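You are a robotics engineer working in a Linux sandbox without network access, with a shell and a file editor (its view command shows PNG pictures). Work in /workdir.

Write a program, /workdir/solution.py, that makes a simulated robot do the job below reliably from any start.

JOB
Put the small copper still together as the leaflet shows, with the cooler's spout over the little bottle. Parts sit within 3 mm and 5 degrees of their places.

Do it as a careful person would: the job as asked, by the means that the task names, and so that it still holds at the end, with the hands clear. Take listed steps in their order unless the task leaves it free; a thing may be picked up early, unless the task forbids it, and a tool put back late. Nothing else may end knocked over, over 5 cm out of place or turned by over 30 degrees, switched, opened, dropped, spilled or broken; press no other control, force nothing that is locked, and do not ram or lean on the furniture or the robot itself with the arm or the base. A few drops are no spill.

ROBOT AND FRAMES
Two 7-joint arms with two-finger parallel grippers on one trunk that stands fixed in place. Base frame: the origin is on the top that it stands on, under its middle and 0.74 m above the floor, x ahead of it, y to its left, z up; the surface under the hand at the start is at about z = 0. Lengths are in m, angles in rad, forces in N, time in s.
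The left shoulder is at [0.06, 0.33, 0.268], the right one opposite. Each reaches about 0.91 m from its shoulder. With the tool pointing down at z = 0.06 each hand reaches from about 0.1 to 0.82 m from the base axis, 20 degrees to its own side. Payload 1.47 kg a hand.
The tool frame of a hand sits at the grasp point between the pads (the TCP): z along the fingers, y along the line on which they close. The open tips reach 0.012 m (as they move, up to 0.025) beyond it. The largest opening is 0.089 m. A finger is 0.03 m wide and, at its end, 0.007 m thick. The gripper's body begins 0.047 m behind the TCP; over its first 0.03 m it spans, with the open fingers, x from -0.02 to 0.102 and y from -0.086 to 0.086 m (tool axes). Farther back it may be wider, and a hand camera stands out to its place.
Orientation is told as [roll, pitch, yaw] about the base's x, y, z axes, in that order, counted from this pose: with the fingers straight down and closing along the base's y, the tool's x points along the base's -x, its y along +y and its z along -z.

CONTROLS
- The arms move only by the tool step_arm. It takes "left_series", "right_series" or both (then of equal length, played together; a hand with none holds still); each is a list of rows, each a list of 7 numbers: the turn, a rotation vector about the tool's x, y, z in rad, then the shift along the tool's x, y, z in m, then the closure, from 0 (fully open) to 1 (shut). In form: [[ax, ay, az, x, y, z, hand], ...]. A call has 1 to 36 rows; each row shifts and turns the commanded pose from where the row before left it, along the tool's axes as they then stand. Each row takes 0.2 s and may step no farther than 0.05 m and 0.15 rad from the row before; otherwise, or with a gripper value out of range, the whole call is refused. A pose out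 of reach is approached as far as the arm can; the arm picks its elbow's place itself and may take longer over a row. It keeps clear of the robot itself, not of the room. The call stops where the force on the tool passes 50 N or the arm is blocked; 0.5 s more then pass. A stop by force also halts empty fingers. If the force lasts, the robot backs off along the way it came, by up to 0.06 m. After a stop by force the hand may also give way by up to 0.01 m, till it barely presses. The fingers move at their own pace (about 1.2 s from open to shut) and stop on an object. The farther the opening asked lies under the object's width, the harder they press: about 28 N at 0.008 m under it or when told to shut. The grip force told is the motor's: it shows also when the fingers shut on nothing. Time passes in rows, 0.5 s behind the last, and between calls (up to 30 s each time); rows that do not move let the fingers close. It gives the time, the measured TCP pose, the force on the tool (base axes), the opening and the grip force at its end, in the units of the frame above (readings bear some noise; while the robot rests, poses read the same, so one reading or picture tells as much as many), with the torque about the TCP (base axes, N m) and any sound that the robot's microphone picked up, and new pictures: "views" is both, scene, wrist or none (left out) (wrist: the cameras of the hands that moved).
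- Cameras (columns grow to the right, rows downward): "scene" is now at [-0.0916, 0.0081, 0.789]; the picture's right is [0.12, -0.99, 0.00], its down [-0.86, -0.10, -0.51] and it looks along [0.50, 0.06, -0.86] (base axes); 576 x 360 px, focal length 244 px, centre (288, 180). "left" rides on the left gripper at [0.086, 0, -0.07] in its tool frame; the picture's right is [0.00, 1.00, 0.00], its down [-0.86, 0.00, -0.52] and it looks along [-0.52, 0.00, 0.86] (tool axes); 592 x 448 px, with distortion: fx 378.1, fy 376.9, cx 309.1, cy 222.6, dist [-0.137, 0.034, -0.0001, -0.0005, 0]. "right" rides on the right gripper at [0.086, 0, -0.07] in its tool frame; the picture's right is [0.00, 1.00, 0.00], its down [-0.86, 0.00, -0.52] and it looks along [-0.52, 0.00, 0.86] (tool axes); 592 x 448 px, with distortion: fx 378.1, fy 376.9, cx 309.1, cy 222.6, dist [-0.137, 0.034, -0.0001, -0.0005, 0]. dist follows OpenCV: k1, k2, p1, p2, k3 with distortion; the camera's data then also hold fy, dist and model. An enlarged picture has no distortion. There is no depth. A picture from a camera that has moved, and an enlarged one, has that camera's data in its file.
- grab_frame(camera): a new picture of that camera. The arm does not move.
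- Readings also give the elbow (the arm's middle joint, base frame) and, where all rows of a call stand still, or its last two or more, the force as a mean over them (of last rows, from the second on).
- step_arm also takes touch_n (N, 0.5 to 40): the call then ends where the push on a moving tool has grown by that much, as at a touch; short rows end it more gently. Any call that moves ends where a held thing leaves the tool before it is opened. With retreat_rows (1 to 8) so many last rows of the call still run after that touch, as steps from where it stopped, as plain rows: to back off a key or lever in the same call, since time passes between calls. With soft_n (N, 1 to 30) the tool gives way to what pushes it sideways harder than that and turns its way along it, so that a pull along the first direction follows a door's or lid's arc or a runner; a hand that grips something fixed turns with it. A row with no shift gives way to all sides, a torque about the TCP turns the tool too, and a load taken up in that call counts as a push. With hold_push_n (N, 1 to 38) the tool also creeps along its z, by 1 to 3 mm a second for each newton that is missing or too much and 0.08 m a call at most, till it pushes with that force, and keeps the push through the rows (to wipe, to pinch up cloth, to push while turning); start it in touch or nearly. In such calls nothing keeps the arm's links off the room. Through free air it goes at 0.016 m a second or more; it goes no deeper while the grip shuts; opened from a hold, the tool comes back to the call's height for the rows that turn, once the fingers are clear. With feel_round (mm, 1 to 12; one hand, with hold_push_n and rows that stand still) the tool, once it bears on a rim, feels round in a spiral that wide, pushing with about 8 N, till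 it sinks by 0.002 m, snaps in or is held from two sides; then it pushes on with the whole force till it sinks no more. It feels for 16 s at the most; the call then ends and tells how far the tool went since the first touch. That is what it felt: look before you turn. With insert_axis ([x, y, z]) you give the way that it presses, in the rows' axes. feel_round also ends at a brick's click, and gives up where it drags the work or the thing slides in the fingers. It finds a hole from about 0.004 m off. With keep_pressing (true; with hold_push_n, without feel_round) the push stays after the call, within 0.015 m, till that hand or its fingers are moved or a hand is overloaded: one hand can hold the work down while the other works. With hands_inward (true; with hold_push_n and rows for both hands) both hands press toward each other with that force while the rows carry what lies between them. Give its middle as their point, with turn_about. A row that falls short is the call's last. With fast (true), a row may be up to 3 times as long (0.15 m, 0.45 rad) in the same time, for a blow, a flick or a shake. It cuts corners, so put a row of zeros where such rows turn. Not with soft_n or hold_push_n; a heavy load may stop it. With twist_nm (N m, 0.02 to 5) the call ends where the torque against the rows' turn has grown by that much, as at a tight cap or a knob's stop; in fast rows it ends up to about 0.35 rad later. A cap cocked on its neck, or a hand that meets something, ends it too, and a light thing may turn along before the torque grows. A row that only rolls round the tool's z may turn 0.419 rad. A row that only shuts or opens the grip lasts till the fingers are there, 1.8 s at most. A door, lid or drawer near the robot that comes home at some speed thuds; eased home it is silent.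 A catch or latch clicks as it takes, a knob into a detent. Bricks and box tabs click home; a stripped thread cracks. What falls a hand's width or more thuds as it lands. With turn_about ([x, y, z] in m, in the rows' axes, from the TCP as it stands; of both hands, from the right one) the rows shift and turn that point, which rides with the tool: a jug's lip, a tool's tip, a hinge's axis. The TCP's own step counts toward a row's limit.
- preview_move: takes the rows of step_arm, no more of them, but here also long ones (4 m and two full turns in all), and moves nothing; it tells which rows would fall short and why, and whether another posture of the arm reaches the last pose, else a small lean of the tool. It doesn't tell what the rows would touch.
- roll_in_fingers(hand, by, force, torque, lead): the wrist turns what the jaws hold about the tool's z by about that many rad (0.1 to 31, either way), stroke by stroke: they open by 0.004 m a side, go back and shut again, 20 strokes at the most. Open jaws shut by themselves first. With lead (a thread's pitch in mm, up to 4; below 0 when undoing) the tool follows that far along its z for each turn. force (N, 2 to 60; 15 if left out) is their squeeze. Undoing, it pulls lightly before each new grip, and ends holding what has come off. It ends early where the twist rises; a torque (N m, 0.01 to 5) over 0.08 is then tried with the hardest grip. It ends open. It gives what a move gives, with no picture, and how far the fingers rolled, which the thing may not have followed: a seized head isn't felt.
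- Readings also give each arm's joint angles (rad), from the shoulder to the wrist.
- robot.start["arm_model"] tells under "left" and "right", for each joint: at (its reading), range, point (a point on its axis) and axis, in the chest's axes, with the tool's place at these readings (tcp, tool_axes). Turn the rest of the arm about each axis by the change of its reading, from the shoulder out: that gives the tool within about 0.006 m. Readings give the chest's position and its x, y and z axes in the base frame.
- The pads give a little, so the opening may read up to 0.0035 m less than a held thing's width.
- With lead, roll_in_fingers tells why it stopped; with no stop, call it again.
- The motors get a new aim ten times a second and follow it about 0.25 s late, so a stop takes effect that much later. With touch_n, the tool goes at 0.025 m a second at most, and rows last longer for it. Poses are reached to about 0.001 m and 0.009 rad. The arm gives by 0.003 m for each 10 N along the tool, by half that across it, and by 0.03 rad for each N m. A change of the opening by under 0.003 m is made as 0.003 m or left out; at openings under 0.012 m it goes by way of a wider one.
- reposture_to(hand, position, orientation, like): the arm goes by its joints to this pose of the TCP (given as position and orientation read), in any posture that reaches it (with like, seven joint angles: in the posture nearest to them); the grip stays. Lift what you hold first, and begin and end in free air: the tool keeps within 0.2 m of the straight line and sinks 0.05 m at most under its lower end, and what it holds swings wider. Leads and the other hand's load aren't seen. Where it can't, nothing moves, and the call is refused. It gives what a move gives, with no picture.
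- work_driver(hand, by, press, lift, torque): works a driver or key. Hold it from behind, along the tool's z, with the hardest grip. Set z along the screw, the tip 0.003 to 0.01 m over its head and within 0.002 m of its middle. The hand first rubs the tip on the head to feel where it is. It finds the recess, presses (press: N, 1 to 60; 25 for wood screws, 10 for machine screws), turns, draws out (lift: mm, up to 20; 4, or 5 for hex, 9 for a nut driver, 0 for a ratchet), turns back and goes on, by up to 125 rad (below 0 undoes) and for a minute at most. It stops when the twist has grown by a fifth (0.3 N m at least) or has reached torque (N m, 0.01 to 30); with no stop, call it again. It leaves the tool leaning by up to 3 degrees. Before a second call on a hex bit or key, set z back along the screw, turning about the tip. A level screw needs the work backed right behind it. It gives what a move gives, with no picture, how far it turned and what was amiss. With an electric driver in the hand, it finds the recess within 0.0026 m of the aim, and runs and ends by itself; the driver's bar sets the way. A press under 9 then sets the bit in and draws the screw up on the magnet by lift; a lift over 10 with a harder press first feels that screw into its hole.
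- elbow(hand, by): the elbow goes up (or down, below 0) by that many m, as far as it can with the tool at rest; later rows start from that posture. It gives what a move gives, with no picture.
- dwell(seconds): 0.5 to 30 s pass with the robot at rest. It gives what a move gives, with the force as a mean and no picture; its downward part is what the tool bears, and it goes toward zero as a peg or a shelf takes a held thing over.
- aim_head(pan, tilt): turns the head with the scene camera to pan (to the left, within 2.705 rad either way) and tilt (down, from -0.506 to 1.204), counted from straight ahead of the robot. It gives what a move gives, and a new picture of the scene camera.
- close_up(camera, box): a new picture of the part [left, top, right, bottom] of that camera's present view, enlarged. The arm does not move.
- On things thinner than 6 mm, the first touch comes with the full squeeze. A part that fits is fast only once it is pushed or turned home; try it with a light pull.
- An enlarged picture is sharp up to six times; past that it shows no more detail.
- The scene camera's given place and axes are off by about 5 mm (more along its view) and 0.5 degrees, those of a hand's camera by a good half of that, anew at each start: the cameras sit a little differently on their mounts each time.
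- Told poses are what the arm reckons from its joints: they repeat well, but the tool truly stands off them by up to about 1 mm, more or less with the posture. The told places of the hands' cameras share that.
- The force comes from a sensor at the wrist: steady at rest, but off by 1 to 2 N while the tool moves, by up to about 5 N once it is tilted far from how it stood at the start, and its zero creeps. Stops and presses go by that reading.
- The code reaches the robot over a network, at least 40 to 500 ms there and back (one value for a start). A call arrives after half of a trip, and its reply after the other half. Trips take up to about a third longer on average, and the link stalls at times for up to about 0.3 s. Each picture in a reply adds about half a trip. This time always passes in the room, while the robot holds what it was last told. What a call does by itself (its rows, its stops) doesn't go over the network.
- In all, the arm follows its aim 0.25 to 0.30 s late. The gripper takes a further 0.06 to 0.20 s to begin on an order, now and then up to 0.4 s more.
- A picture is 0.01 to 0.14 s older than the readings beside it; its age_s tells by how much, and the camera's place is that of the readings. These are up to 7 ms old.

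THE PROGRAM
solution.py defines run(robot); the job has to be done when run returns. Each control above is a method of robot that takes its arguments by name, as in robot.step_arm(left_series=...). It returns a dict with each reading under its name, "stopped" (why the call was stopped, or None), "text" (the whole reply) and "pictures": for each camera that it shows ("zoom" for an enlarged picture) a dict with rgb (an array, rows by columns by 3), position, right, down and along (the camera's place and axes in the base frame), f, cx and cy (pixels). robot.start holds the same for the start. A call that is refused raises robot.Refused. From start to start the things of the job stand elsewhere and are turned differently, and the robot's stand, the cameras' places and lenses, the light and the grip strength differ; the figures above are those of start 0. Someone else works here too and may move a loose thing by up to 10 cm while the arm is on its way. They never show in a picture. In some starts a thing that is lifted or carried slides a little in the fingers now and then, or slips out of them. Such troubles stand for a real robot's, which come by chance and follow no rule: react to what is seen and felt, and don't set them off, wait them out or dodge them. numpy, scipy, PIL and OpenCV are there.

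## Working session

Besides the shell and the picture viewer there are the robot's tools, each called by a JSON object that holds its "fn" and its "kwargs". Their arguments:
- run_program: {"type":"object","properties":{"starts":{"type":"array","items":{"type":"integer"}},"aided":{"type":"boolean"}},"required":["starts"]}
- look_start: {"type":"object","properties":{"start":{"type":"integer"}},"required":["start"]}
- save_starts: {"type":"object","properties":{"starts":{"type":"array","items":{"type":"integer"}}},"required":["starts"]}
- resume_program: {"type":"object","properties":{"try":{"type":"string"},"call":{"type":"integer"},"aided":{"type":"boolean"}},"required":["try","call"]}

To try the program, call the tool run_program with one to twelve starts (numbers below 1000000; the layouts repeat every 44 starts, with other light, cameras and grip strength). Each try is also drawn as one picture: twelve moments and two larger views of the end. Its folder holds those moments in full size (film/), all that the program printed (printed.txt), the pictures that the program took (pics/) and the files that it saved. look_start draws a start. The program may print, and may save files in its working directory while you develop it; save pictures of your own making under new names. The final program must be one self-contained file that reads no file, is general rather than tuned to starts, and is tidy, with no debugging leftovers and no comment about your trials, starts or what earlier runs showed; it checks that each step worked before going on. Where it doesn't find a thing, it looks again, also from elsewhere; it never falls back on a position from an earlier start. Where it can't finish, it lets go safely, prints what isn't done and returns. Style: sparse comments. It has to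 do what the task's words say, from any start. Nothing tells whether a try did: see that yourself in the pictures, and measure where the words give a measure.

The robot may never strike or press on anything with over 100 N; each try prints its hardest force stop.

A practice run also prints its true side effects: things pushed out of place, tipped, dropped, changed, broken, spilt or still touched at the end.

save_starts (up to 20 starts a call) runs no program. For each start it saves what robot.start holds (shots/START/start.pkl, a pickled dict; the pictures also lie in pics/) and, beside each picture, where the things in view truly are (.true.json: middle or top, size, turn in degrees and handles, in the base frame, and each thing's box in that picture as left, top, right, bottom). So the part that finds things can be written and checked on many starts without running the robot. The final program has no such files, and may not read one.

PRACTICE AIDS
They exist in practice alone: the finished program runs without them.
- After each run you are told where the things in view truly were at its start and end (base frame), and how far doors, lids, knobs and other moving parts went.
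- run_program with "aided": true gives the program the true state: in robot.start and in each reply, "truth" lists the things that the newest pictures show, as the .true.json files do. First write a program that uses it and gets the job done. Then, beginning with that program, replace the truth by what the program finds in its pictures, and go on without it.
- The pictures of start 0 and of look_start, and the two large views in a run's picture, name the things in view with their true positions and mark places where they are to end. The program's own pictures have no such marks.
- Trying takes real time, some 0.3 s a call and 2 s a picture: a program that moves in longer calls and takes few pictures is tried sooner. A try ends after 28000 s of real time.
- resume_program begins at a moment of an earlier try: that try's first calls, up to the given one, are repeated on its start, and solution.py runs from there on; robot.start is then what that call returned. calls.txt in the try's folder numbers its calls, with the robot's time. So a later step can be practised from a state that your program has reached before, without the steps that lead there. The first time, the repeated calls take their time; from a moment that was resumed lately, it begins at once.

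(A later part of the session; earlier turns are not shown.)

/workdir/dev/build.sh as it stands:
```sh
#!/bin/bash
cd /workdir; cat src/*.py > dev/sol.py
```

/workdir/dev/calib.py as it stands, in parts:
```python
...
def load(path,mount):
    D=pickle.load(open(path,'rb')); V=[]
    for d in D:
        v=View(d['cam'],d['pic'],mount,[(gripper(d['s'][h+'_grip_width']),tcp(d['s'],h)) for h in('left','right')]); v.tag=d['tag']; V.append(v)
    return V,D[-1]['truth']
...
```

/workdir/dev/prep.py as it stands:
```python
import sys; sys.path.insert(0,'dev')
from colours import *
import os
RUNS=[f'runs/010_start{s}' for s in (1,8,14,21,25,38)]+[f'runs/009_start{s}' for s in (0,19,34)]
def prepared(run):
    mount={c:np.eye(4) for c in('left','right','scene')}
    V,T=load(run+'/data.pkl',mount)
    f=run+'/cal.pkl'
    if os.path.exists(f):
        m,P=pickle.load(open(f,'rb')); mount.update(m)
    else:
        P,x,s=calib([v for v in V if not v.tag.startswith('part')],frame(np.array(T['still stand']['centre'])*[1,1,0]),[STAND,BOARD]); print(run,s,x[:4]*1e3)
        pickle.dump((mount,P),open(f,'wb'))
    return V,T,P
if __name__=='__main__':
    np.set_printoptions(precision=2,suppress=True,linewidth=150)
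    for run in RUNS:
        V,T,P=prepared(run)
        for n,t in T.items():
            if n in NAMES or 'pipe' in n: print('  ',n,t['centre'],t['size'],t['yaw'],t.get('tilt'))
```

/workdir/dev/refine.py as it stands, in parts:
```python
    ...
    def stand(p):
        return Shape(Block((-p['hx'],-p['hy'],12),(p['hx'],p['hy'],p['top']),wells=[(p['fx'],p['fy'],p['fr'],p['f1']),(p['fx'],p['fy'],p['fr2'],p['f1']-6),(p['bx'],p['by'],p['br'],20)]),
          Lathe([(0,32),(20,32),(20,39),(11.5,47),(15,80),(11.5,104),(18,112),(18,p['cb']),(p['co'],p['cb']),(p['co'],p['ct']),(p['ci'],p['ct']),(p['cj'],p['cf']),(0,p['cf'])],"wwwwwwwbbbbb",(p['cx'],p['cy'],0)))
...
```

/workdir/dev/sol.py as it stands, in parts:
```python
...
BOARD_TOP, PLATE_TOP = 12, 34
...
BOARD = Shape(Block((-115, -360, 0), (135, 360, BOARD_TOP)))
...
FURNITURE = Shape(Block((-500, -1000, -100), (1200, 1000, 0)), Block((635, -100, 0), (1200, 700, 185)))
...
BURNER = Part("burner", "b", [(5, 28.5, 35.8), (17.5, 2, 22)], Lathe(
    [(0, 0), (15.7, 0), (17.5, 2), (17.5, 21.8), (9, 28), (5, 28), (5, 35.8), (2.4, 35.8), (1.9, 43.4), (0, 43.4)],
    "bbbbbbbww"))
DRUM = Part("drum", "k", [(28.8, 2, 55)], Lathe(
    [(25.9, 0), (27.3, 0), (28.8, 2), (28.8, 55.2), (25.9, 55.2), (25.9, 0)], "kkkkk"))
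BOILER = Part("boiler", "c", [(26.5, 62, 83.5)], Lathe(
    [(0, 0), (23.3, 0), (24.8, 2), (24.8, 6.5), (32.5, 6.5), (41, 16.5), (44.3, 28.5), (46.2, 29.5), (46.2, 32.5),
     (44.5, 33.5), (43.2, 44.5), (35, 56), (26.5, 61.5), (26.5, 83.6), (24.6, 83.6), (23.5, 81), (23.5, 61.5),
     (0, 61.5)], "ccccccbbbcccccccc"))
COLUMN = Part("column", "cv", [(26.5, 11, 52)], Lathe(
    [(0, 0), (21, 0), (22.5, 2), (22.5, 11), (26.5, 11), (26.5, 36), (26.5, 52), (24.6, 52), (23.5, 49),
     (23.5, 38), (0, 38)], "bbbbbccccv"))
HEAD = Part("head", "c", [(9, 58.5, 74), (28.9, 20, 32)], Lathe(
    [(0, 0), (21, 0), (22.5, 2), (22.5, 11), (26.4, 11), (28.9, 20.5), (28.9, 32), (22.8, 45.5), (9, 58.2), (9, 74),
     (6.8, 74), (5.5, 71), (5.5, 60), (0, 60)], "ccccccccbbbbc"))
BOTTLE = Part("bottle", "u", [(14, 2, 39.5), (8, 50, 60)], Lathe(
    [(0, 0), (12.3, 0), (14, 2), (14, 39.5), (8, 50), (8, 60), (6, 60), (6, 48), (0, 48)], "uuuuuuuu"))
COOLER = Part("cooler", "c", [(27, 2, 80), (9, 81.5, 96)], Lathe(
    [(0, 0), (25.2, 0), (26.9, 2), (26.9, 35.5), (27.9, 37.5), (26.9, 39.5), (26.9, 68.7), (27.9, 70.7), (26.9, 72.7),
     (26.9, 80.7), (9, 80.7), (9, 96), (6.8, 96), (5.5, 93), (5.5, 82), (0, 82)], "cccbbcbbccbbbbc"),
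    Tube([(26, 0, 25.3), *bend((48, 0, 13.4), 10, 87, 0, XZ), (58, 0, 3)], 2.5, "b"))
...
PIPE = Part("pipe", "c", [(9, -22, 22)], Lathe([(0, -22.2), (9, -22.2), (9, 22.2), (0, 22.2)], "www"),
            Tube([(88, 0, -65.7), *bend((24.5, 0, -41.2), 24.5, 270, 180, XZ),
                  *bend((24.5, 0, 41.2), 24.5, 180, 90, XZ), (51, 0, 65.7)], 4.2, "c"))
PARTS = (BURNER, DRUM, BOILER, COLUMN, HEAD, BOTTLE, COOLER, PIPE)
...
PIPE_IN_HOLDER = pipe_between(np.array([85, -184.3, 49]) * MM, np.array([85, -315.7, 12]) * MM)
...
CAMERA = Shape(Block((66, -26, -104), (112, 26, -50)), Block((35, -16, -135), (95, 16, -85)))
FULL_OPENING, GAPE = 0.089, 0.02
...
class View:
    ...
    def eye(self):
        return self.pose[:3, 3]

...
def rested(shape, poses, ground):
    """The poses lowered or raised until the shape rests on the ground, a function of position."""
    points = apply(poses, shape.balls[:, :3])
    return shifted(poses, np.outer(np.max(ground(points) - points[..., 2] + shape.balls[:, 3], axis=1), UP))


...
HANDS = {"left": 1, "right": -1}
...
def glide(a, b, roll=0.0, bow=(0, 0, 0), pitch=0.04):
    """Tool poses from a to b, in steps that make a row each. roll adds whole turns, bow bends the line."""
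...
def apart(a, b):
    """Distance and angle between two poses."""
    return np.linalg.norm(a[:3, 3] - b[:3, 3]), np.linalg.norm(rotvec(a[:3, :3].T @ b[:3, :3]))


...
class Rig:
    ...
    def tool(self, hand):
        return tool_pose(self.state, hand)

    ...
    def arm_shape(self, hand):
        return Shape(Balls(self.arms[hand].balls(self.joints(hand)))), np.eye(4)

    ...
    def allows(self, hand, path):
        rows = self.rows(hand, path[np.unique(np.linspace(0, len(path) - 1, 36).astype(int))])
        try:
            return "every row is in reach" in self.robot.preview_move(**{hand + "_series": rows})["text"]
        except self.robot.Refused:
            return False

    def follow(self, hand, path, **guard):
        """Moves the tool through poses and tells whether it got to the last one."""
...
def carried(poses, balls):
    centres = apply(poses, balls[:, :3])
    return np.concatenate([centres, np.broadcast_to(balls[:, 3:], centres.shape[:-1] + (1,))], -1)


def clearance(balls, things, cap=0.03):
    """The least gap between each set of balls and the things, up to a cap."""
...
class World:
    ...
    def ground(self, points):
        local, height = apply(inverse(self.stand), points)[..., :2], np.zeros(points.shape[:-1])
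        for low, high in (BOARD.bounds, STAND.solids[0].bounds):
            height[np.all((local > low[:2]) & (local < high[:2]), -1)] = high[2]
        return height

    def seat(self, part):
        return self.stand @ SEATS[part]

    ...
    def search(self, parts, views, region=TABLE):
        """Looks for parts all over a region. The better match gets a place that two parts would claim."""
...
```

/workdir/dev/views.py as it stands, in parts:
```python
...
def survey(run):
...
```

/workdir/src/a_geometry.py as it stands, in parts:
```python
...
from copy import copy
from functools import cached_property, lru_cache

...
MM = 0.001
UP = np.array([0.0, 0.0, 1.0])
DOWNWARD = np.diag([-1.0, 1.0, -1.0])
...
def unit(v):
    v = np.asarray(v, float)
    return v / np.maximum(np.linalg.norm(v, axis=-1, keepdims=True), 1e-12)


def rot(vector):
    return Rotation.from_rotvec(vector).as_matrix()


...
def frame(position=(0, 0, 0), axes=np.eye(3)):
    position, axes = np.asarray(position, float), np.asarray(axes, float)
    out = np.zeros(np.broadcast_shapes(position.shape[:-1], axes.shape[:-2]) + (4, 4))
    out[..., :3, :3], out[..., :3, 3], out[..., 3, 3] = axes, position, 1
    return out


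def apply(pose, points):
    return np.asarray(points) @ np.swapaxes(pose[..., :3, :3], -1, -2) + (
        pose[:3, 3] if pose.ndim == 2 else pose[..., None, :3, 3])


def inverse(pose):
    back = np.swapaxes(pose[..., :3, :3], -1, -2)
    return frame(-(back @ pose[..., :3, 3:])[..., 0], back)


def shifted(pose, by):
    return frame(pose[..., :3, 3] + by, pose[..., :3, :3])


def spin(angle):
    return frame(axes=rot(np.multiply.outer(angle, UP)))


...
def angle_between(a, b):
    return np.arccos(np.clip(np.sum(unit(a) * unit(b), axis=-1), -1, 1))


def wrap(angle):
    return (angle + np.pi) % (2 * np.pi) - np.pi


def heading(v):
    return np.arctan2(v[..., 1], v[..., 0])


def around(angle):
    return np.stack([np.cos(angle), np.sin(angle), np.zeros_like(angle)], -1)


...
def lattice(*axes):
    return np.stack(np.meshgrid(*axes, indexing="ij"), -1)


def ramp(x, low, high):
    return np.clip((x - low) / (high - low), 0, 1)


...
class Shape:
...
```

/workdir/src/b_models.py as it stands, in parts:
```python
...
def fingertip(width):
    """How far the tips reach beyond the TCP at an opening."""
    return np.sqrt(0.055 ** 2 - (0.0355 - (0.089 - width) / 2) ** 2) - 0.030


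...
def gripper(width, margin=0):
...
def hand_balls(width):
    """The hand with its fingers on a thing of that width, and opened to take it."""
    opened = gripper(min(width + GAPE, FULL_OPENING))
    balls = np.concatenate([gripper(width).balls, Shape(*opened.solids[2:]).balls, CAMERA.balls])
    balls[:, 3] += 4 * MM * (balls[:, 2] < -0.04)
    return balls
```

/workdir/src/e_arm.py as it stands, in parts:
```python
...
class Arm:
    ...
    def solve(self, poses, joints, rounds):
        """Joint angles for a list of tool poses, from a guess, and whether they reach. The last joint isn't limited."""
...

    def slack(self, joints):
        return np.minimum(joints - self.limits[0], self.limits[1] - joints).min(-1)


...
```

```bash
cd /workdir && cat > src/h_plan.py <<'E'


# ---------------------------------------------------------------- planning grasps and routes

STANDOFF = 0.075
SPINS = spin(np.radians(np.arange(0, 360, 15)))


@dataclass
class Transfer:
    part: Part
    hand: str
    grasp: np.ndarray  # the tool's pose in the part's frame
    width: float
    goal: np.ndarray
    cost: float


@lru_cache(None)
def grasps(part):
    """Ways to hold a part: tool poses in its frame, finger openings and costs."""
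    found = []
    for radius, low, high in part.grips:
        width, line = round(2 * radius, 4), np.outer(np.linspace(low, high, 41), UP)
        for slant in np.radians(np.arange(-180, 180, 15)):
            axes, options = rot([0, slant, 0]) @ DOWNWARD, []
            for height in np.arange(low - 0.012, high + 0.0125, 0.002):
                for depth in (0.004, 0.008, 0.013, 0.02):
                    pose = frame(height * UP - (fingertip(width) - depth) * axes[:, 2], axes)
                    x, _, z = apply(inverse(pose), line).T
                    inset = np.minimum(0.015 - np.abs(x), 0.0225 - np.abs(fingertip(width) - 0.0225 - z))
                    held = np.mean(inset > 0) * (high - low)
                    if held > 0.005 and inset.max() > 0.004:
                        lever = np.linalg.norm(line[inset > 0].mean(0) - part.body.middle) * abs(np.sin(slant))
                        options.append((0.009 / held + 0.002 / min(inset.max(), 0.01) + 8 * lever, pose))
            balls = np.concatenate([gripper(width).balls, CAMERA.balls])
            margins = np.where(balls[:, 2] < -0.025, 5 * MM, -0.4 * MM)
            balls[:, 3] += margins
            kept = []
            for cost, pose in sorted(options, key=lambda option: option[0]):
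                if all(np.linalg.norm(pose[:3, 3] - other[:3, 3]) > 5.5 * MM for other in kept) and len(kept) < 8:
                    if part.body.distance(apply(pose, balls[:, :3])).__sub__(balls[:, 3]).min() > 0:
                        kept.append(pose)
                        found.append((pose, width, cost))
    poses, widths, costs = map(np.array, zip(*found))
    poses = (SPINS[None] @ poses[:, None]).reshape(-1, 4, 4)
    widths, costs = np.repeat(widths, len(SPINS)), np.repeat(costs, len(SPINS))
    keep = np.ones(len(poses), bool)
    if not part.round:
        for width in np.unique(widths):
            keep[widths == width] = clearance(carried(poses[widths == width], hand_balls(width)),
                                              [(Shape(*part.shape.solids[1:]), np.eye(4))]) > 2 * MM
    return poses[keep], widths[keep], costs[keep]


def backed(tools, distance):
    return tools @ frame(-distance * UP)


def leaning(tools):
    return angle_between(tools[..., :3, 2], -UP)


class Planner:
    def __init__(self, rig, world):
        self.rig, self.world = rig, world

    def obstacles(self, hand, without=None):
        other, = set(HANDS) - {hand}
        return self.world.things(without) + [self.rig.arm_shape(other)] + [
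            (shape, self.rig.tool(other)) for shape in (gripper(FULL_OPENING), CAMERA)]

    def arm_gap(self, hand, joints, things):
        arm = self.rig.arms[hand]
        return clearance(arm.balls(joints)[..., arm.link >= 3, :], things, 0.06)

    def strain(self, hand, tools, widths, things):
        """How awkward tool poses are to move into and out of; infinite where the hand or arm can't be."""
        arm, cost = self.rig.arms[hand], np.full(len(tools), np.inf)
        gaps = np.where(leaning(tools) < 1.45, 0.012, 0)
        for width in np.unique(widths):
            for distance in (0, STANDOFF / 2, STANDOFF):
                pick = (widths == width) & (gaps > 1.5 * MM)
                gaps[pick] = np.minimum(gaps[pick], clearance(
                    carried(backed(tools[pick], distance), hand_balls(width)), things, 0.012))
        free = np.flatnonzero(gaps > 1.5 * MM)
        if len(free):
            cost[free], joints = 0.004 / gaps[free] + 1.2 * leaning(tools[free]) ** 2, arm.rest
            worst = np.zeros(len(free))
            for poses, rounds in ((tools[free], 30), (backed(tools[free], STANDOFF), 8), (shifted(tools[free], 0.06 * UP), 8)):
                joints, reached = arm.solve(poses, joints, rounds)
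                slack = arm.slack(np.column_stack([joints[:, :6], wrap(joints[:, 6])]))
                gap = self.arm_gap(hand, joints, things)
                span = np.linalg.norm(poses[:, :3, 3] - 0.25 * poses[:, :3, 2] - arm.shoulder, axis=-1)
                worst = np.maximum(worst, np.where(
                    reached & (slack > 0.03) & (gap > 0.008),
                    2 * ramp(slack, 0.7, 0) ** 2 + 1.5 * ramp(gap, 0.06, 0) ** 2 + 1.5 * ramp(span, 0.4, 0.7), np.inf))
            cost[free] += worst
        return cost

    def transfers(self, part, goals, spurned=()):
        """Ways to take a part from where it is to one of the goal poses, about the easiest first."""
        poses, widths, costs = grasps(part)
        picks = self.world.poses[part] @ poses
        pairs = []
        for hand in HANDS:
            things = self.obstacles(hand, part)
            lean = leaning(goals[None] @ poses[:, None])
            usable = np.flatnonzero((lean.min(1) < 1.45) & (leaning(picks) < 1.45))
            first = costs[usable] + self.strain(hand, picks[usable], widths[usable], things)
            usable, first = usable[first < np.inf], first[first < np.inf]
            places = goals[None] @ poses[usable, None]
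            turn = np.arccos(np.clip(np.sum(places[..., :3, 1] * picks[usable, None, :3, 1], -1), -1, 1))
            known = first[:, None] + 0.08 * turn
            hope = known + 1.2 * lean[usable] ** 2 + np.where(lean[usable] < 1.45, 0, np.inf)
            pairs += [(hope[i, j], known[i, j], hand, usable[i], j) for i, j in np.argwhere(hope < np.inf)]
        pairs.sort(key=lambda pair: pair[0])
        ready, places_known = [], {}
        for first in range(0, len(pairs), 3000):
            batch = pairs[first:first + 3000]
            for hand in HANDS:
                keys = [(hand, widths[i], np.round(goals[j] @ poses[i], 4).__add__(0.0).tobytes()) for _, _, h, i, j in batch if h == hand]
                mine = [pair for pair in batch if pair[2] == hand]
                new = {key: goals[j] @ poses[i] for key, (*_, i, j) in zip(keys, mine) if key not in places_known}
                if new:
                    places_known.update(zip(new, self.strain(hand, np.array(list(new.values())), np.array(
                        [key[1] for key in new]), self.obstacles(hand, part))))
                ready += [Transfer(part, hand, poses[i], widths[i], goals[j], known + places_known[key])
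                          for key, (_, known, _, i, j) in zip(keys, mine) if places_known[key] < np.inf]
            ready.sort(key=lambda transfer: -transfer.cost)
            bound = pairs[first + 3000][0] + 1.0 if first + 3000 < len(pairs) else np.inf
            while ready and ready[-1].cost < bound:
                yield ready.pop()

    def moving_balls(self, width, load):
        balls = np.concatenate([gripper(width).balls, CAMERA.balls])
        return balls if load is None else np.concatenate([balls, carried(load[1], load[0].shape.balls)])

    def clear_above(self, hand, tool, width, load):
        """The tool raised until what it holds is free of everything."""
        raised = shifted(tool, np.outer(np.arange(0.035, 0.125, 0.01), UP))
        gaps = clearance(carried(raised @ load[1], load[0].shape.balls), self.obstacles(hand, load[0]), 0.018)
        return raised[np.argmax(gaps)]

    def routes(self, hand, start, joints, goal, width, load=None):
        """Paths from start to goal that keep clear of things, the lowest first, with the joints at their end."""
        arm, things = self.rig.arms[hand], self.obstacles(hand, load and load[0])
        balls = self.moving_balls(width, load)
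        margin = min(0.025, clearance(carried(np.array([start, goal]), balls), things).min() - 3 * MM)
        top = max(start[2, 3], goal[2, 3])
        outward = 0.13 * unit(((start[:3, 3] + goal[:3, 3]) / 2 - arm.shoulder) * [1, 1, 0])
        for bow in (0 * outward, outward):
            for height in (0, top, top + 0.04, top + 0.09, top + 0.15, top + 0.22, top + 0.3):
                a, b = (shifted(pose, max(height - pose[2, 3], 0) * UP) for pose in (start, goal))
                for roll in (0, 2 * np.pi, -2 * np.pi):
                    legs = [glide(start, a), glide(a, b, roll, bow), glide(b, goal)]
                    path = np.concatenate([pose for leg in legs for pose in (leg, leg[-1:])])
                    if clearance(carried(densely(path), balls), things).min() < margin:
                        continue
                    track, reached = arm.follow(path, joints)
                    if reached and arm.slack(track[3:]).min() >= 0 and self.arm_gap(hand, track[3:], things).min() > 0.005:
                        yield path, track[-1]


def densely(path):
    halves = frame((path[1:, :3, 3] + path[:-1, :3, 3]) / 2, path[1:, :3, :3])
    return np.concatenate([path, halves])
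E
python3 - <<'E'
s=open('/workdir/src/e_arm.py').read()
s=s.replace('''    def slack(self''','''    def follow(self, path, joints):
        """Joint angles along a path of tool poses, and whether they reach them all."""
        track = []
        for pose in path:
            (joints,), (reached,) = self.solve(pose[None], joints, 4)
            if not reached:
                return None, False
            track.append(joints)
        return np.array(track), True

    def slack(self''')
open('/workdir/src/e_arm.py','w').write(s)
s=open('/workdir/src/a_geometry.py').read()
s=s.replace("from functools","from dataclasses import dataclass\nfrom functools")
open('/workdir/src/a_geometry.py','w').write(s)
E
bash dev/build.sh
cat > dev/plan1.py <<'E'
import sys; sys.path.insert(0,'dev')
from views import *
def setup(run):
    f=run+'/world.pkl'
    S=pickle.load(open(f"shots/{run.split('start')[1]}/start.pkl",'rb'))
    class R: start=S
    rig=Rig(R()); w=World()
    if not os.path.exists(f):
        W,T,P=survey(run); w.stand=P; t=T['still leaflet']; w.leaflet=frame(np.array(t['centre'])*[1,1,0])@spin(np.radians(t['yaw']+90))@frame([-.0965,0,0])
        w.poses[PIPE]=w.stand@PIPE_IN_HOLDER; w.search([BOTTLE,DRUM,BOILER,COLUMN,COOLER,HEAD,BURNER],W)
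        pickle.dump((w.stand,w.leaflet,{p.name:x for p,x in w.poses.items()}),open(f,'wb'))
    w.stand,w.leaflet,ps=pickle.load(open(f,'rb')); w.poses={p:ps[p.name] for p in PARTS}
    D=pickle.load(open(run+'/data.pkl','rb')); rig.state.update(D[0]['s'])
    return rig,w
def desc(T):
    return '(%.0f %.0f %.0f) lean %.0f to %.0f cam %.0f'%(*T[:3,3]*1e3,np.degrees(leaning(T)),np.degrees(heading(-T[:3,2])),np.degrees(heading(T[:3,0])))
if __name__=='__main__':
  for p in PARTS: t0=time.time(); print(p.name,len(grasps(p)[0])//24,round(time.time()-t0,1),end='; ')
  for run in [RUNS[int(a)] for a in sys.argv[1:]] or RUNS:
    rig,w=setup(run); pl=Planner(rig,w); print('\n',run)
    for p in PARTS:
        t0=time.time(); goals=w.seat(p)@(SPINS if p.round else np.eye(4)[None])
        tr=next(pl.transfers(p,goals),None)
        print('  %-6s tilt %3.0f %.1fs'%(p.name,np.degrees(angle_between(w.poses[p][:3,2],w.seat(p)[:3,2])),time.time()-t0),tr and '%s w%.0f c%.1f pick %s place %s'%(tr.hand[0],tr.width*1e3,tr.cost,desc(w.poses[p]@tr.grasp),desc(tr.goal@tr.grasp)))
        w.poses[p]=w.seat(p)
E
export OMP_NUM_THREADS=1; (python3 dev/plan1.py 0 1 > /tmp/o1 2>&1 &  python3 dev/plan1.py 5 6 > /tmp/o2 2>&1; wait); cat /tmp/o1 /tmp/o2
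```

```text
burner 192 0.4; drum 187 0.4; boiler 102 0.4; column 183 0.4; head 253 0.4; bottle 249 0.6; cooler 184 2.0; pipe 112 4.3; 
 runs/010_start1
  burner tilt   1 2.4s r w10 c3.0 pick (264 165 66) lean 16 to -120 cam 61 place (358 22 72) lean 15 to -120 cam 60
  drum   tilt   0 4.8s l w58 c2.2 pick (270 267 60) lean 30 to -11 cam -10 place (359 25 73) lean 30 to 75 cam 75
  boiler tilt   1 4.0s l w53 c1.8 pick (473 80 96) lean 15 to 147 cam -30 place (355 27 156) lean 15 to 150 cam -30
  column tilt   2 3.5s l w53 c1.6 pick (480 261 59) lean 16 to 121 cam -50 place (359 25 192) lean 15 to 135 cam -45
  head   tilt 115 0.8s r w58 c7.6 pick (160 -210 40) lean 56 to 154 cam -18 place (362 13 209) lean 60 to -75 cam -75
  bottle tilt  93 0.6s None
  cooler tilt   1 6.6s r w54 c1.8 pick (339 -323 78) lean 15 to -38 cam -35 place (372 -107 188) lean 15 to -165 cam -165
  pipe   tilt   8 3.6s r w18 c2.0 pick (440 -287 105) lean 15 to -90 cam 90 place (368 -42 303) lean 15 to -82 cam 98

 runs/010_start8
  burner tilt   0 2.4s l w10 c3.0 pick (251 -105 65) lean 0 to 61 cam 1 place (309 125 70) lean 0 to -180 cam 0
  drum   tilt   2 1.9s l w58 c3.3 pick (167 381 49) lean 28 to 36 cam 35 place (317 129 73) lean 30 to 30 cam 30
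  boiler tilt   1 3.6s l w53 c1.7 pick (358 285 97) lean 16 to 18 cam 18 place (313 127 156) lean 15 to 30 cam 30
  column tilt   4 3.5s l w53 c1.7 pick (328 386 58) lean 16 to 26 cam 12 place (310 125 192) lean 15 to 45 cam 45
  head   tilt   0 4.1s l w18 c1.8 pick (429 107 93) lean 15 to 107 cam -73 place (308 130 267) lean 15 to 105 cam -75
  bottle tilt   2 4.0s l w28 c2.3 pick (168 -176 51) lean 13 to 89 cam -92 place (267 -5 72) lean 15 to -180 cam 0
  cooler tilt   0 7.4s l w54 c2.2 pick (278 -248 71) lean 15 to 121 cam -60 place (325 -2 180) lean 15 to 120 cam -60
  pipe   tilt   8 3.9s r w18 c2.2 pick (390 -185 105) lean 0 to 119 cam 90 place (318 60 303) lean 0 to 126 cam 98
burner 192 0.4; drum 187 0.4; boiler 102 0.3; column 183 0.3; head 253 0.4; bottle 249 0.5; cooler 184 2.0; pipe 112 4.5; 
 runs/010_start38
  burner tilt  30 2.0s l w10 c3.4 pick (471 211 57) lean 15 to -3 cam 6 place (308 72 72) lean 15 to -120 cam 60
  drum   tilt  15 3.4s l w58 c2.5 pick (207 401 53) lean 34 to 42 cam 9 place (315 81 73) lean 30 to 45 cam 45
  boiler tilt   0 4.7s l w53 c2.2 pick (249 200 96) lean 15 to -31 cam -33 place (313 78 156) lean 15 to 45 cam 45
  column tilt   2 3.7s l w53 c1.6 pick (350 351 58) lean 16 to 21 cam 17 place (310 75 192) lean 15 to 60 cam 60
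  head   tilt   1 7.5s l w18 c2.1 pick (253 -150 93) lean 15 to 114 cam -67 place (307 80 267) lean 15 to 120 cam -60
  bottle tilt  93 0.8s None
  cooler tilt  91 0.9s r w18 c4.6 pick (61 -130 34) lean 61 to -177 cam 10 place (329 -63 231) lean 30 to -75 cam -75
  pipe   tilt   8 4.7s r w18 c2.1 pick (390 -236 105) lean 15 to -90 cam 90 place (318 9 303) lean 15 to -82 cam 98

 runs/009_start0
  burner tilt  91 0.5s None
  drum   tilt  22 2.6s l w58 c3.4 pick (221 343 51) lean 25 to 24 cam 7 place (362 79 68) lean 45 to 60 cam 60
  boiler tilt  29 2.6s l w53 c2.6 pick (532 155 87) lean 8 to -94 cam -168 place (358 74 159) lean 30 to -150 cam -150
  column tilt   3 2.9s l w53 c1.7 pick (476 56 62) lean 12 to 157 cam -18 place (359 74 192) lean 15 to 165 cam -15
  head   tilt   0 5.2s r w18 c2.6 pick (333 -203 93) lean 15 to -15 cam 164 place (357 69 267) lean 15 to -120 cam 60
  bottle tilt  93 0.7s None
  cooler tilt   0 7.3s r w54 c2.0 pick (332 -303 71) lean 15 to -44 cam -44 place (379 -58 180) lean 15 to -45 cam -45
  pipe   tilt   8 4.5s r w18 c2.1 pick (440 -237 105) lean 15 to -90 cam 90 place (368 8 303) lean 15 to -82 cam 98
```

```bash
cd /workdir && cat > src/h_plan.py <<'E'


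# ---------------------------------------------------------------- planning grasps and routes

STANDOFF = 0.075
SPINS = spin(np.radians(np.arange(0, 360, 15)))


@dataclass
class Transfer:
    part: Part
    hand: str
    grasp: np.ndarray  # the tool's pose in the part's frame
    width: float
    goal: np.ndarray
    cost: float


def pad_placings(part, width, low, high, slant):
    """Tool poses, at a slant to the part's axis, with the pads on a stretch of it, the firmest first."""
    axes, line = rot([0, slant, 0]) @ DOWNWARD, np.outer(np.linspace(low, high, 41), UP)
    found = []
    for height, depth in product(np.arange(low - 0.012, high + 0.0125, 0.002), (0.004, 0.008, 0.013, 0.02)):
        pose = frame(height * UP - (fingertip(width) - depth) * axes[:, 2], axes)
        x, _, z = apply(inverse(pose), line).T
        inset = np.minimum(0.015 - np.abs(x), 0.0225 - np.abs(fingertip(width) - 0.0225 - z))
        held = np.mean(inset > 0) * (high - low)
        if held > 0.005 and inset.max() > 0.004:
            lever = np.linalg.norm(line[inset > 0].mean(0) - part.body.middle) * abs(np.sin(slant))
            found.append((0.009 / held + 0.004 / min(inset.max(), 0.012) + 10 * lever, pose))
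    return sorted(found, key=lambda option: option[0])


@lru_cache(None)
def grasps(part):
    """Ways to hold a part, each at every spin about its axis: tool poses in its frame, finger openings and costs."""
    found = []
    for radius, low, high in part.grips:
        width = round(2 * radius, 4)
        balls = np.concatenate([gripper(width).balls, CAMERA.balls])
        needed = balls[:, 3] + np.where(balls[:, 2] < -0.03, 5 * MM, -0.4 * MM)
        for slant in np.radians(np.arange(-180, 180, 15)):
            kept = []
            for cost, pose in pad_placings(part, width, low, high, slant):
                if (len(kept) < 7 and all(np.linalg.norm(pose[:3, 3] - other) > 5.5 * MM for other in kept)
                        and np.all(part.body.distance(apply(pose, balls[:, :3])) > needed)):
                    kept.append(pose[:3, 3])
                    costs = np.full(len(SPINS), cost)
                    if not part.round:
                        tube = [(Shape(part.shape.solids[1]), np.eye(4))]
                        costs[clearance(carried(SPINS @ pose, hand_balls(width)), tube, 3 * MM) < 2 * MM] = np.inf
                    found.append((SPINS @ pose, [width] * len(SPINS), costs))
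    return tuple(map(np.array, zip(*found)))


def backed(tools, distance):
    return tools @ frame(-distance * UP)


def lean_cost(tools):
    lean = angle_between(tools[..., :3, 2], -UP)
    return np.where(lean < 1.45, 0.8 * lean + 0.7 * lean ** 2, np.inf)


def densely(path):
    return np.concatenate([path, frame((path[1:, :3, 3] + path[:-1, :3, 3]) / 2, path[1:, :3, :3])])


class Planner:
    def __init__(self, rig, world):
        self.rig, self.world = rig, world

    def obstacles(self, hand, without=None):
        other, = set(HANDS) - {hand}
        return self.world.things(without) + [self.rig.arm_shape(other)] + [
            (shape, self.rig.tool(other)) for shape in (gripper(FULL_OPENING), CAMERA)]

    def arm_gap(self, hand, joints, things):
        arm = self.rig.arms[hand]
        return clearance(arm.balls(joints)[..., arm.link >= 3, :], things, 0.06)

    def strain(self, hand, tools, widths, things):
        """How awkward tool poses are to move into and out of; infinite where the hand or the arm can't be."""
        arm, cost, gaps = self.rig.arms[hand], np.full(len(tools), np.inf), np.full(len(tools), 0.012)
        for width, distance in product(np.unique(widths), (0, STANDOFF / 2, STANDOFF)):
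            pick = (widths == width) & (gaps > 1.5 * MM)
            balls = carried(backed(tools[pick], distance), hand_balls(width))
            gaps[pick] = np.minimum(gaps[pick], clearance(balls, things, 0.012))
        free = gaps > 1.5 * MM
        if free.any():
            tools, joints, worst = tools[free], arm.rest, 0
            for poses, rounds in ((tools, 30), (backed(tools, STANDOFF), 6), (shifted(tools, 0.06 * UP), 6)):
                joints, reached = arm.solve(poses, joints, rounds)
                slack = arm.slack(np.column_stack([joints[:, :6], wrap(joints[:, 6])]))
                gap = self.arm_gap(hand, joints, things)
                span = np.linalg.norm(backed(poses, 0.25)[:, :3, 3] - arm.shoulder, axis=-1)
                awkward = 2 * ramp(slack, 0.7, 0) ** 2 + 1.5 * ramp(gap, 0.06, 0) ** 2 + 2 * ramp(span, 0.4, 0.75) ** 2
                worst = np.maximum(worst, np.where(reached & (slack > 0.03) & (gap > 0.008), awkward, np.inf))
            cost[free] = worst + 0.004 / gaps[free] - 1 / 3
        return cost

    def transfers(self, part, goals, any_spin):
        """Ways to take a part from where it is to one of the goal poses, about the easiest first."""
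        held, widths, costs = grasps(part)
        picks, places = self.world.poses[part] @ held, goals[:, None, None] @ held
        before, after = np.nonzero(np.eye(len(SPINS)) + any_spin)
        turn = angle_between(picks[:, before, :3, 1], places[:, :, after, :3, 1])
        hope = (costs + lean_cost(picks))[:, before] + lean_cost(places)[:, :, after] + 0.08 * turn
        strains = {hand: (np.full(picks.shape[:-2], np.nan), np.full(places.shape[:-2], np.nan)) for hand in HANDS}
        offered = -np.inf
        for bound in hope.min() + np.array([0.7, 1.6, 3, np.inf]):
            goal, style, pair = np.nonzero(hope < bound)
            totals = []
            for hand, known in strains.items():
                total = hope[goal, style, pair]
                for tools, strain, index in zip((picks, places), known,
                                                ((style, before[pair]), (goal, style, after[pair]))):
                    new = np.zeros(strain.shape, bool)
                    new[tuple(axis[total < np.inf] for axis in index)] = True
                    new &= np.isnan(strain)
                    strain[new] = self.strain(hand, tools[new], np.broadcast_to(widths, new.shape)[new],
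                                              self.obstacles(hand, part))
                    total = total + np.nan_to_num(strain[index], nan=np.inf, posinf=np.inf)
                totals.append(total)
            totals = np.array(totals)
            sides, chosen = np.nonzero((totals >= offered) & (totals < bound))
            for side, i in sorted(zip(sides, chosen), key=lambda at: totals[at]):
                yield Transfer(part, list(HANDS)[side], held[style[i], before[pair[i]]], widths[style[i], 0],
                               goals[goal[i]] @ SPINS[after[pair[i]] - before[pair[i]]], totals[side, i])
            offered = bound

    def raised(self, hand, part, pose):
        """How far a part must rise from a pose to be free of everything."""
        rises = np.arange(0.03, 0.125, 0.005)
        balls = carried(shifted(pose, np.outer(rises, UP)), part.shape.balls)
        return rises[np.argmax(clearance(balls, self.obstacles(hand, part), 0.018))] * UP

    def routes(self, hand, start, joints, goal, width, part=None, grasp=None):
        """Paths from start to goal that keep clear of things, the lowest first, with the joints at their end."""
        arm, things = self.rig.arms[hand], self.obstacles(hand, part)
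        balls = [gripper(width).balls, CAMERA.balls] + ([carried(inverse(grasp), part.shape.balls)] if part else [])
        balls = np.concatenate(balls)
        margin = min(0.025, clearance(carried(np.array([start, goal]), balls), things).min() - 3 * MM)
        outward = unit(((start[:3, 3] + goal[:3, 3]) / 2 - arm.shoulder) * [1, 1, 0])
        heights = [0, *(max(start[2, 3], goal[2, 3]) + np.array([0, 0.04, 0.09, 0.15, 0.22, 0.3]))]
        for bow, height in product((0, 0.13), heights):
            a, b = (shifted(pose, max(height - pose[2, 3], 0) * UP) for pose in (start, goal))
            for roll in (0, 2 * np.pi, -2 * np.pi):
                legs = [glide(start, a), glide(a, b, roll, bow * outward), glide(b, goal)]
                path = np.concatenate([piece for leg in legs for piece in (leg, leg[-1:])])
                if clearance(carried(densely(path), balls), things).min() >= margin:
                    track = arm.follow(path, joints)
                    if (track is not None and arm.slack(track[3:]).min() >= 0
                            and self.arm_gap(hand, track[3:], things).min() > 0.005):
                        yield path, track[-1]

    def rehearse(self, transfer):
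        """The path to the part, if the arm can take it there and on to its goal. Otherwise the end that fails."""
        part, hand, width, rig = transfer.part, transfer.hand, transfer.width, self.rig
        pick, place = self.world.poses[part] @ transfer.grasp, transfer.goal @ transfer.grasp
        ready = backed(pick, STANDOFF)
        lifted = shifted(pick, self.raised(hand, part, self.world.poses[part]))
        hover = shifted(place, self.raised(hand, part, transfer.goal))
        for path, joints in islice(self.routes(hand, rig.aim[hand], rig.joints(hand), ready,
                                               min(width + GAPE, FULL_OPENING)), 3):
            taking = np.concatenate([path, glide(ready, pick), glide(pick, lifted)])
            if rig.allows(hand, taking):
                for onward, _ in islice(self.routes(hand, lifted, joints, hover, width, part, transfer.grasp), 3):
                    if rig.allows(hand, np.concatenate([taking, onward, glide(hover, place),
                                                        glide(place, backed(place, STANDOFF))])):
                        return path, None
                return None, place
        return None, pick

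    def choose(self, part, goals, any_spin, limit=np.inf):
        """The easiest transfer that the arm can do, with the path to the part."""
        failed = []
        for transfer in self.transfers(part, goals, any_spin):
            if len(failed) >= 12 or transfer.cost > limit:
                break
            ends = self.world.poses[part] @ transfer.grasp, transfer.goal @ transfer.grasp
            if not any(hand == transfer.hand and np.all(np.less(apart(end, pose), (0.06, 0.33)))
                       for hand, pose in failed for end in ends):
                path, bad = self.rehearse(transfer)
                if bad is None:
                    return transfer, path
                failed.append((transfer.hand, bad))
        return None

    def free_spots(self, part, count):
        """Level, open places to set a part down, the roomiest near it first."""
        spots = lattice(np.arange(0.2, 0.5, 0.015), np.arange(-0.35, 0.42, 0.015), [0]).reshape(-1, 3)
        foot = np.ptp(part.body.bounds[:, 0]) / 2 + 0.012
        levels = self.world.ground(spots[:, None] + foot * around(np.arange(0, 6.3, 0.5)))
        spots[:, 2] = levels[:, 0]
        spots = spots[(np.ptp(levels, axis=1) == 0) & (levels[:, 0] < PLATE_TOP * MM)]
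        things = [thing for thing in self.world.things(part) if thing[0] not in (FURNITURE, BOARD)]
        room = clearance(np.pad(spots[:, None] + np.outer([0.02, 0.06, 0.12], UP), ((0, 0), (0, 0), (0, 1))), things, 0.13)
        merit = room - 0.15 * np.linalg.norm(spots - self.world.poses[part][:3, 3], axis=-1)
        chosen = []
        for i in np.argsort(-merit):
            if room[i] > np.abs(part.shape.bounds[:, :2]).max() + 0.02 and all(
                    np.linalg.norm(spots[i] - spot) > 0.07 for spot in chosen):
                chosen.append(spots[i])
        return np.array(chosen[:count]).reshape(-1, 3)

    def plan(self, part, seat):
        """A transfer to the seat or, failing that, to a better stance on the table."""
        pose, spots = self.world.poses[part], self.free_spots(part, 4)
        options = [(seat[None], part.round, 5.5)]
        if len(spots) and part is not PIPE:
            options.append((frame(spots), True, 7))
        options.append((seat[None], part.round, np.inf))
        if len(spots):
            turned = (SPINS[::2] @ frame(axes=pose[:3, :3]) @ frame(-part.shape.middle))[None]
            options.append((rested(part.shape, shifted(turned, spots[:2, None]).reshape(-1, 4, 4), self.world.ground),
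                            False, np.inf))
        for goals, any_spin, limit in options:
            found = self.choose(part, goals, any_spin, limit)
            if found:
                return found
        return None
E
python3 - <<'E'
s=open('/workdir/src/e_arm.py').read()
s=s.replace('''        """Joint angles along a path of tool poses, and whether they reach them all."""''','''        """Joint angles along a path of tool poses, or None if it can't be followed."""''')
s=s.replace("return None, False","return None").replace("return np.array(track), True","return np.array(track)")
open('/workdir/src/e_arm.py','w').write(s)
s=open('/workdir/src/a_geometry.py').read()
s=s.replace("lru_cache\n","lru_cache\nfrom itertools import islice, product\n",1)
open('/workdir/src/a_geometry.py','w').write(s)
s=open('/workdir/dev/plan1.py').read()
s=s.replace("np.degrees(leaning(T))","np.degrees(angle_between(T[:3,2],-UP))").replace("len(grasps(p)[0])//24","len(grasps(p)[0])")
s=s.replace("rig.state.update(D[0]['s'])","rig.state.update(D[0]['s']); rig.aim={h:rig.tool(h) for h in HANDS}; rig.allows=lambda *a:True")
s=s.replace("""goals=w.seat(p)@(SPINS if p.round else np.eye(4)[None])
        tr=next(pl.transfers(p,goals),None)""","""r=pl.plan(p,w.seat(p)); tr=r and r[0]""")
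open('/workdir/dev/plan1.py','w').write(s)
E
bash dev/build.sh
export OMP_NUM_THREADS=1; (python3 dev/plan1.py 0 1 > /tmp/o1 2>&1 &  python3 dev/plan1.py 5 6 > /tmp/o2 2>&1; wait); cat /tmp/o1 /tmp/o2
```

```text
burner 174 0.3; drum 167 0.2; boiler 96 0.3; column 165 0.2; head 235 0.3; bottle 229 0.3; cooler 215 0.8; pipe 168 0.6; 
 runs/010_start1
Traceback (most recent call last):
  File "/workdir/dev/plan1.py", line 22, in <module>
    t0=time.time(); r=pl.plan(p,w.seat(p)); tr=r and r[0]
                      ~~~~~~~^^^^^^^^^^^^^
  File "/workdir/dev/sol.py", line 1335, in plan
    found = self.choose(part, goals, any_spin, limit)
  File "/workdir/dev/sol.py", line 1294, in choose
    for transfer in self.transfers(part, goals, any_spin):
                    ~~~~~~~~~~~~~~^^^^^^^^^^^^^^^^^^^^^^^
  File "/workdir/dev/sol.py", line 1224, in transfers
    hope = (costs + lean_cost(picks))[:, before] + lean_cost(places)[:, :, after] + 0.08 * turn
           ~~~~~~~~~~~~~~~~~~~~~~~~~~~~~~~~~~~~~~~~~~~~~~~~~~~~~~~~~~~~~~~~~~~~~~~^~~~~~~~~~~~~
ValueError: operands could not be broadcast together with shapes (1,174,576) (576,576,174) 
burner 174 0.2; drum 167 0.4; boiler 96 0.2; column 165 0.2; head 235 0.4; bottle 229 0.5; cooler 215 1.0; pipe 168 0.7; 
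 runs/010_start38
Traceback (most recent call last):
  File "/workdir/dev/plan1.py", line 22, in <module>
    t0=time.time(); r=pl.plan(p,w.seat(p)); tr=r and r[0]
                      ~~~~~~~^^^^^^^^^^^^^
  File "/workdir/dev/sol.py", line 1335, in plan
    found = self.choose(part, goals, any_spin, limit)
  File "/workdir/dev/sol.py", line 1294, in choose
    for transfer in self.transfers(part, goals, any_spin):
                    ~~~~~~~~~~~~~~^^^^^^^^^^^^^^^^^^^^^^^
  File "/workdir/dev/sol.py", line 1224, in transfers
    hope = (costs + lean_cost(picks))[:, before] + lean_cost(places)[:, :, after] + 0.08 * turn
           ~~~~~~~~~~~~~~~~~~~~~~~~~~~~~~~~~~~~~~~~~~~~~~~~~~~~~~~~~~~~~~~~~~~~~~~^~~~~~~~~~~~~
ValueError: operands could not be broadcast together with shapes (1,174,576) (576,576,174) 
```

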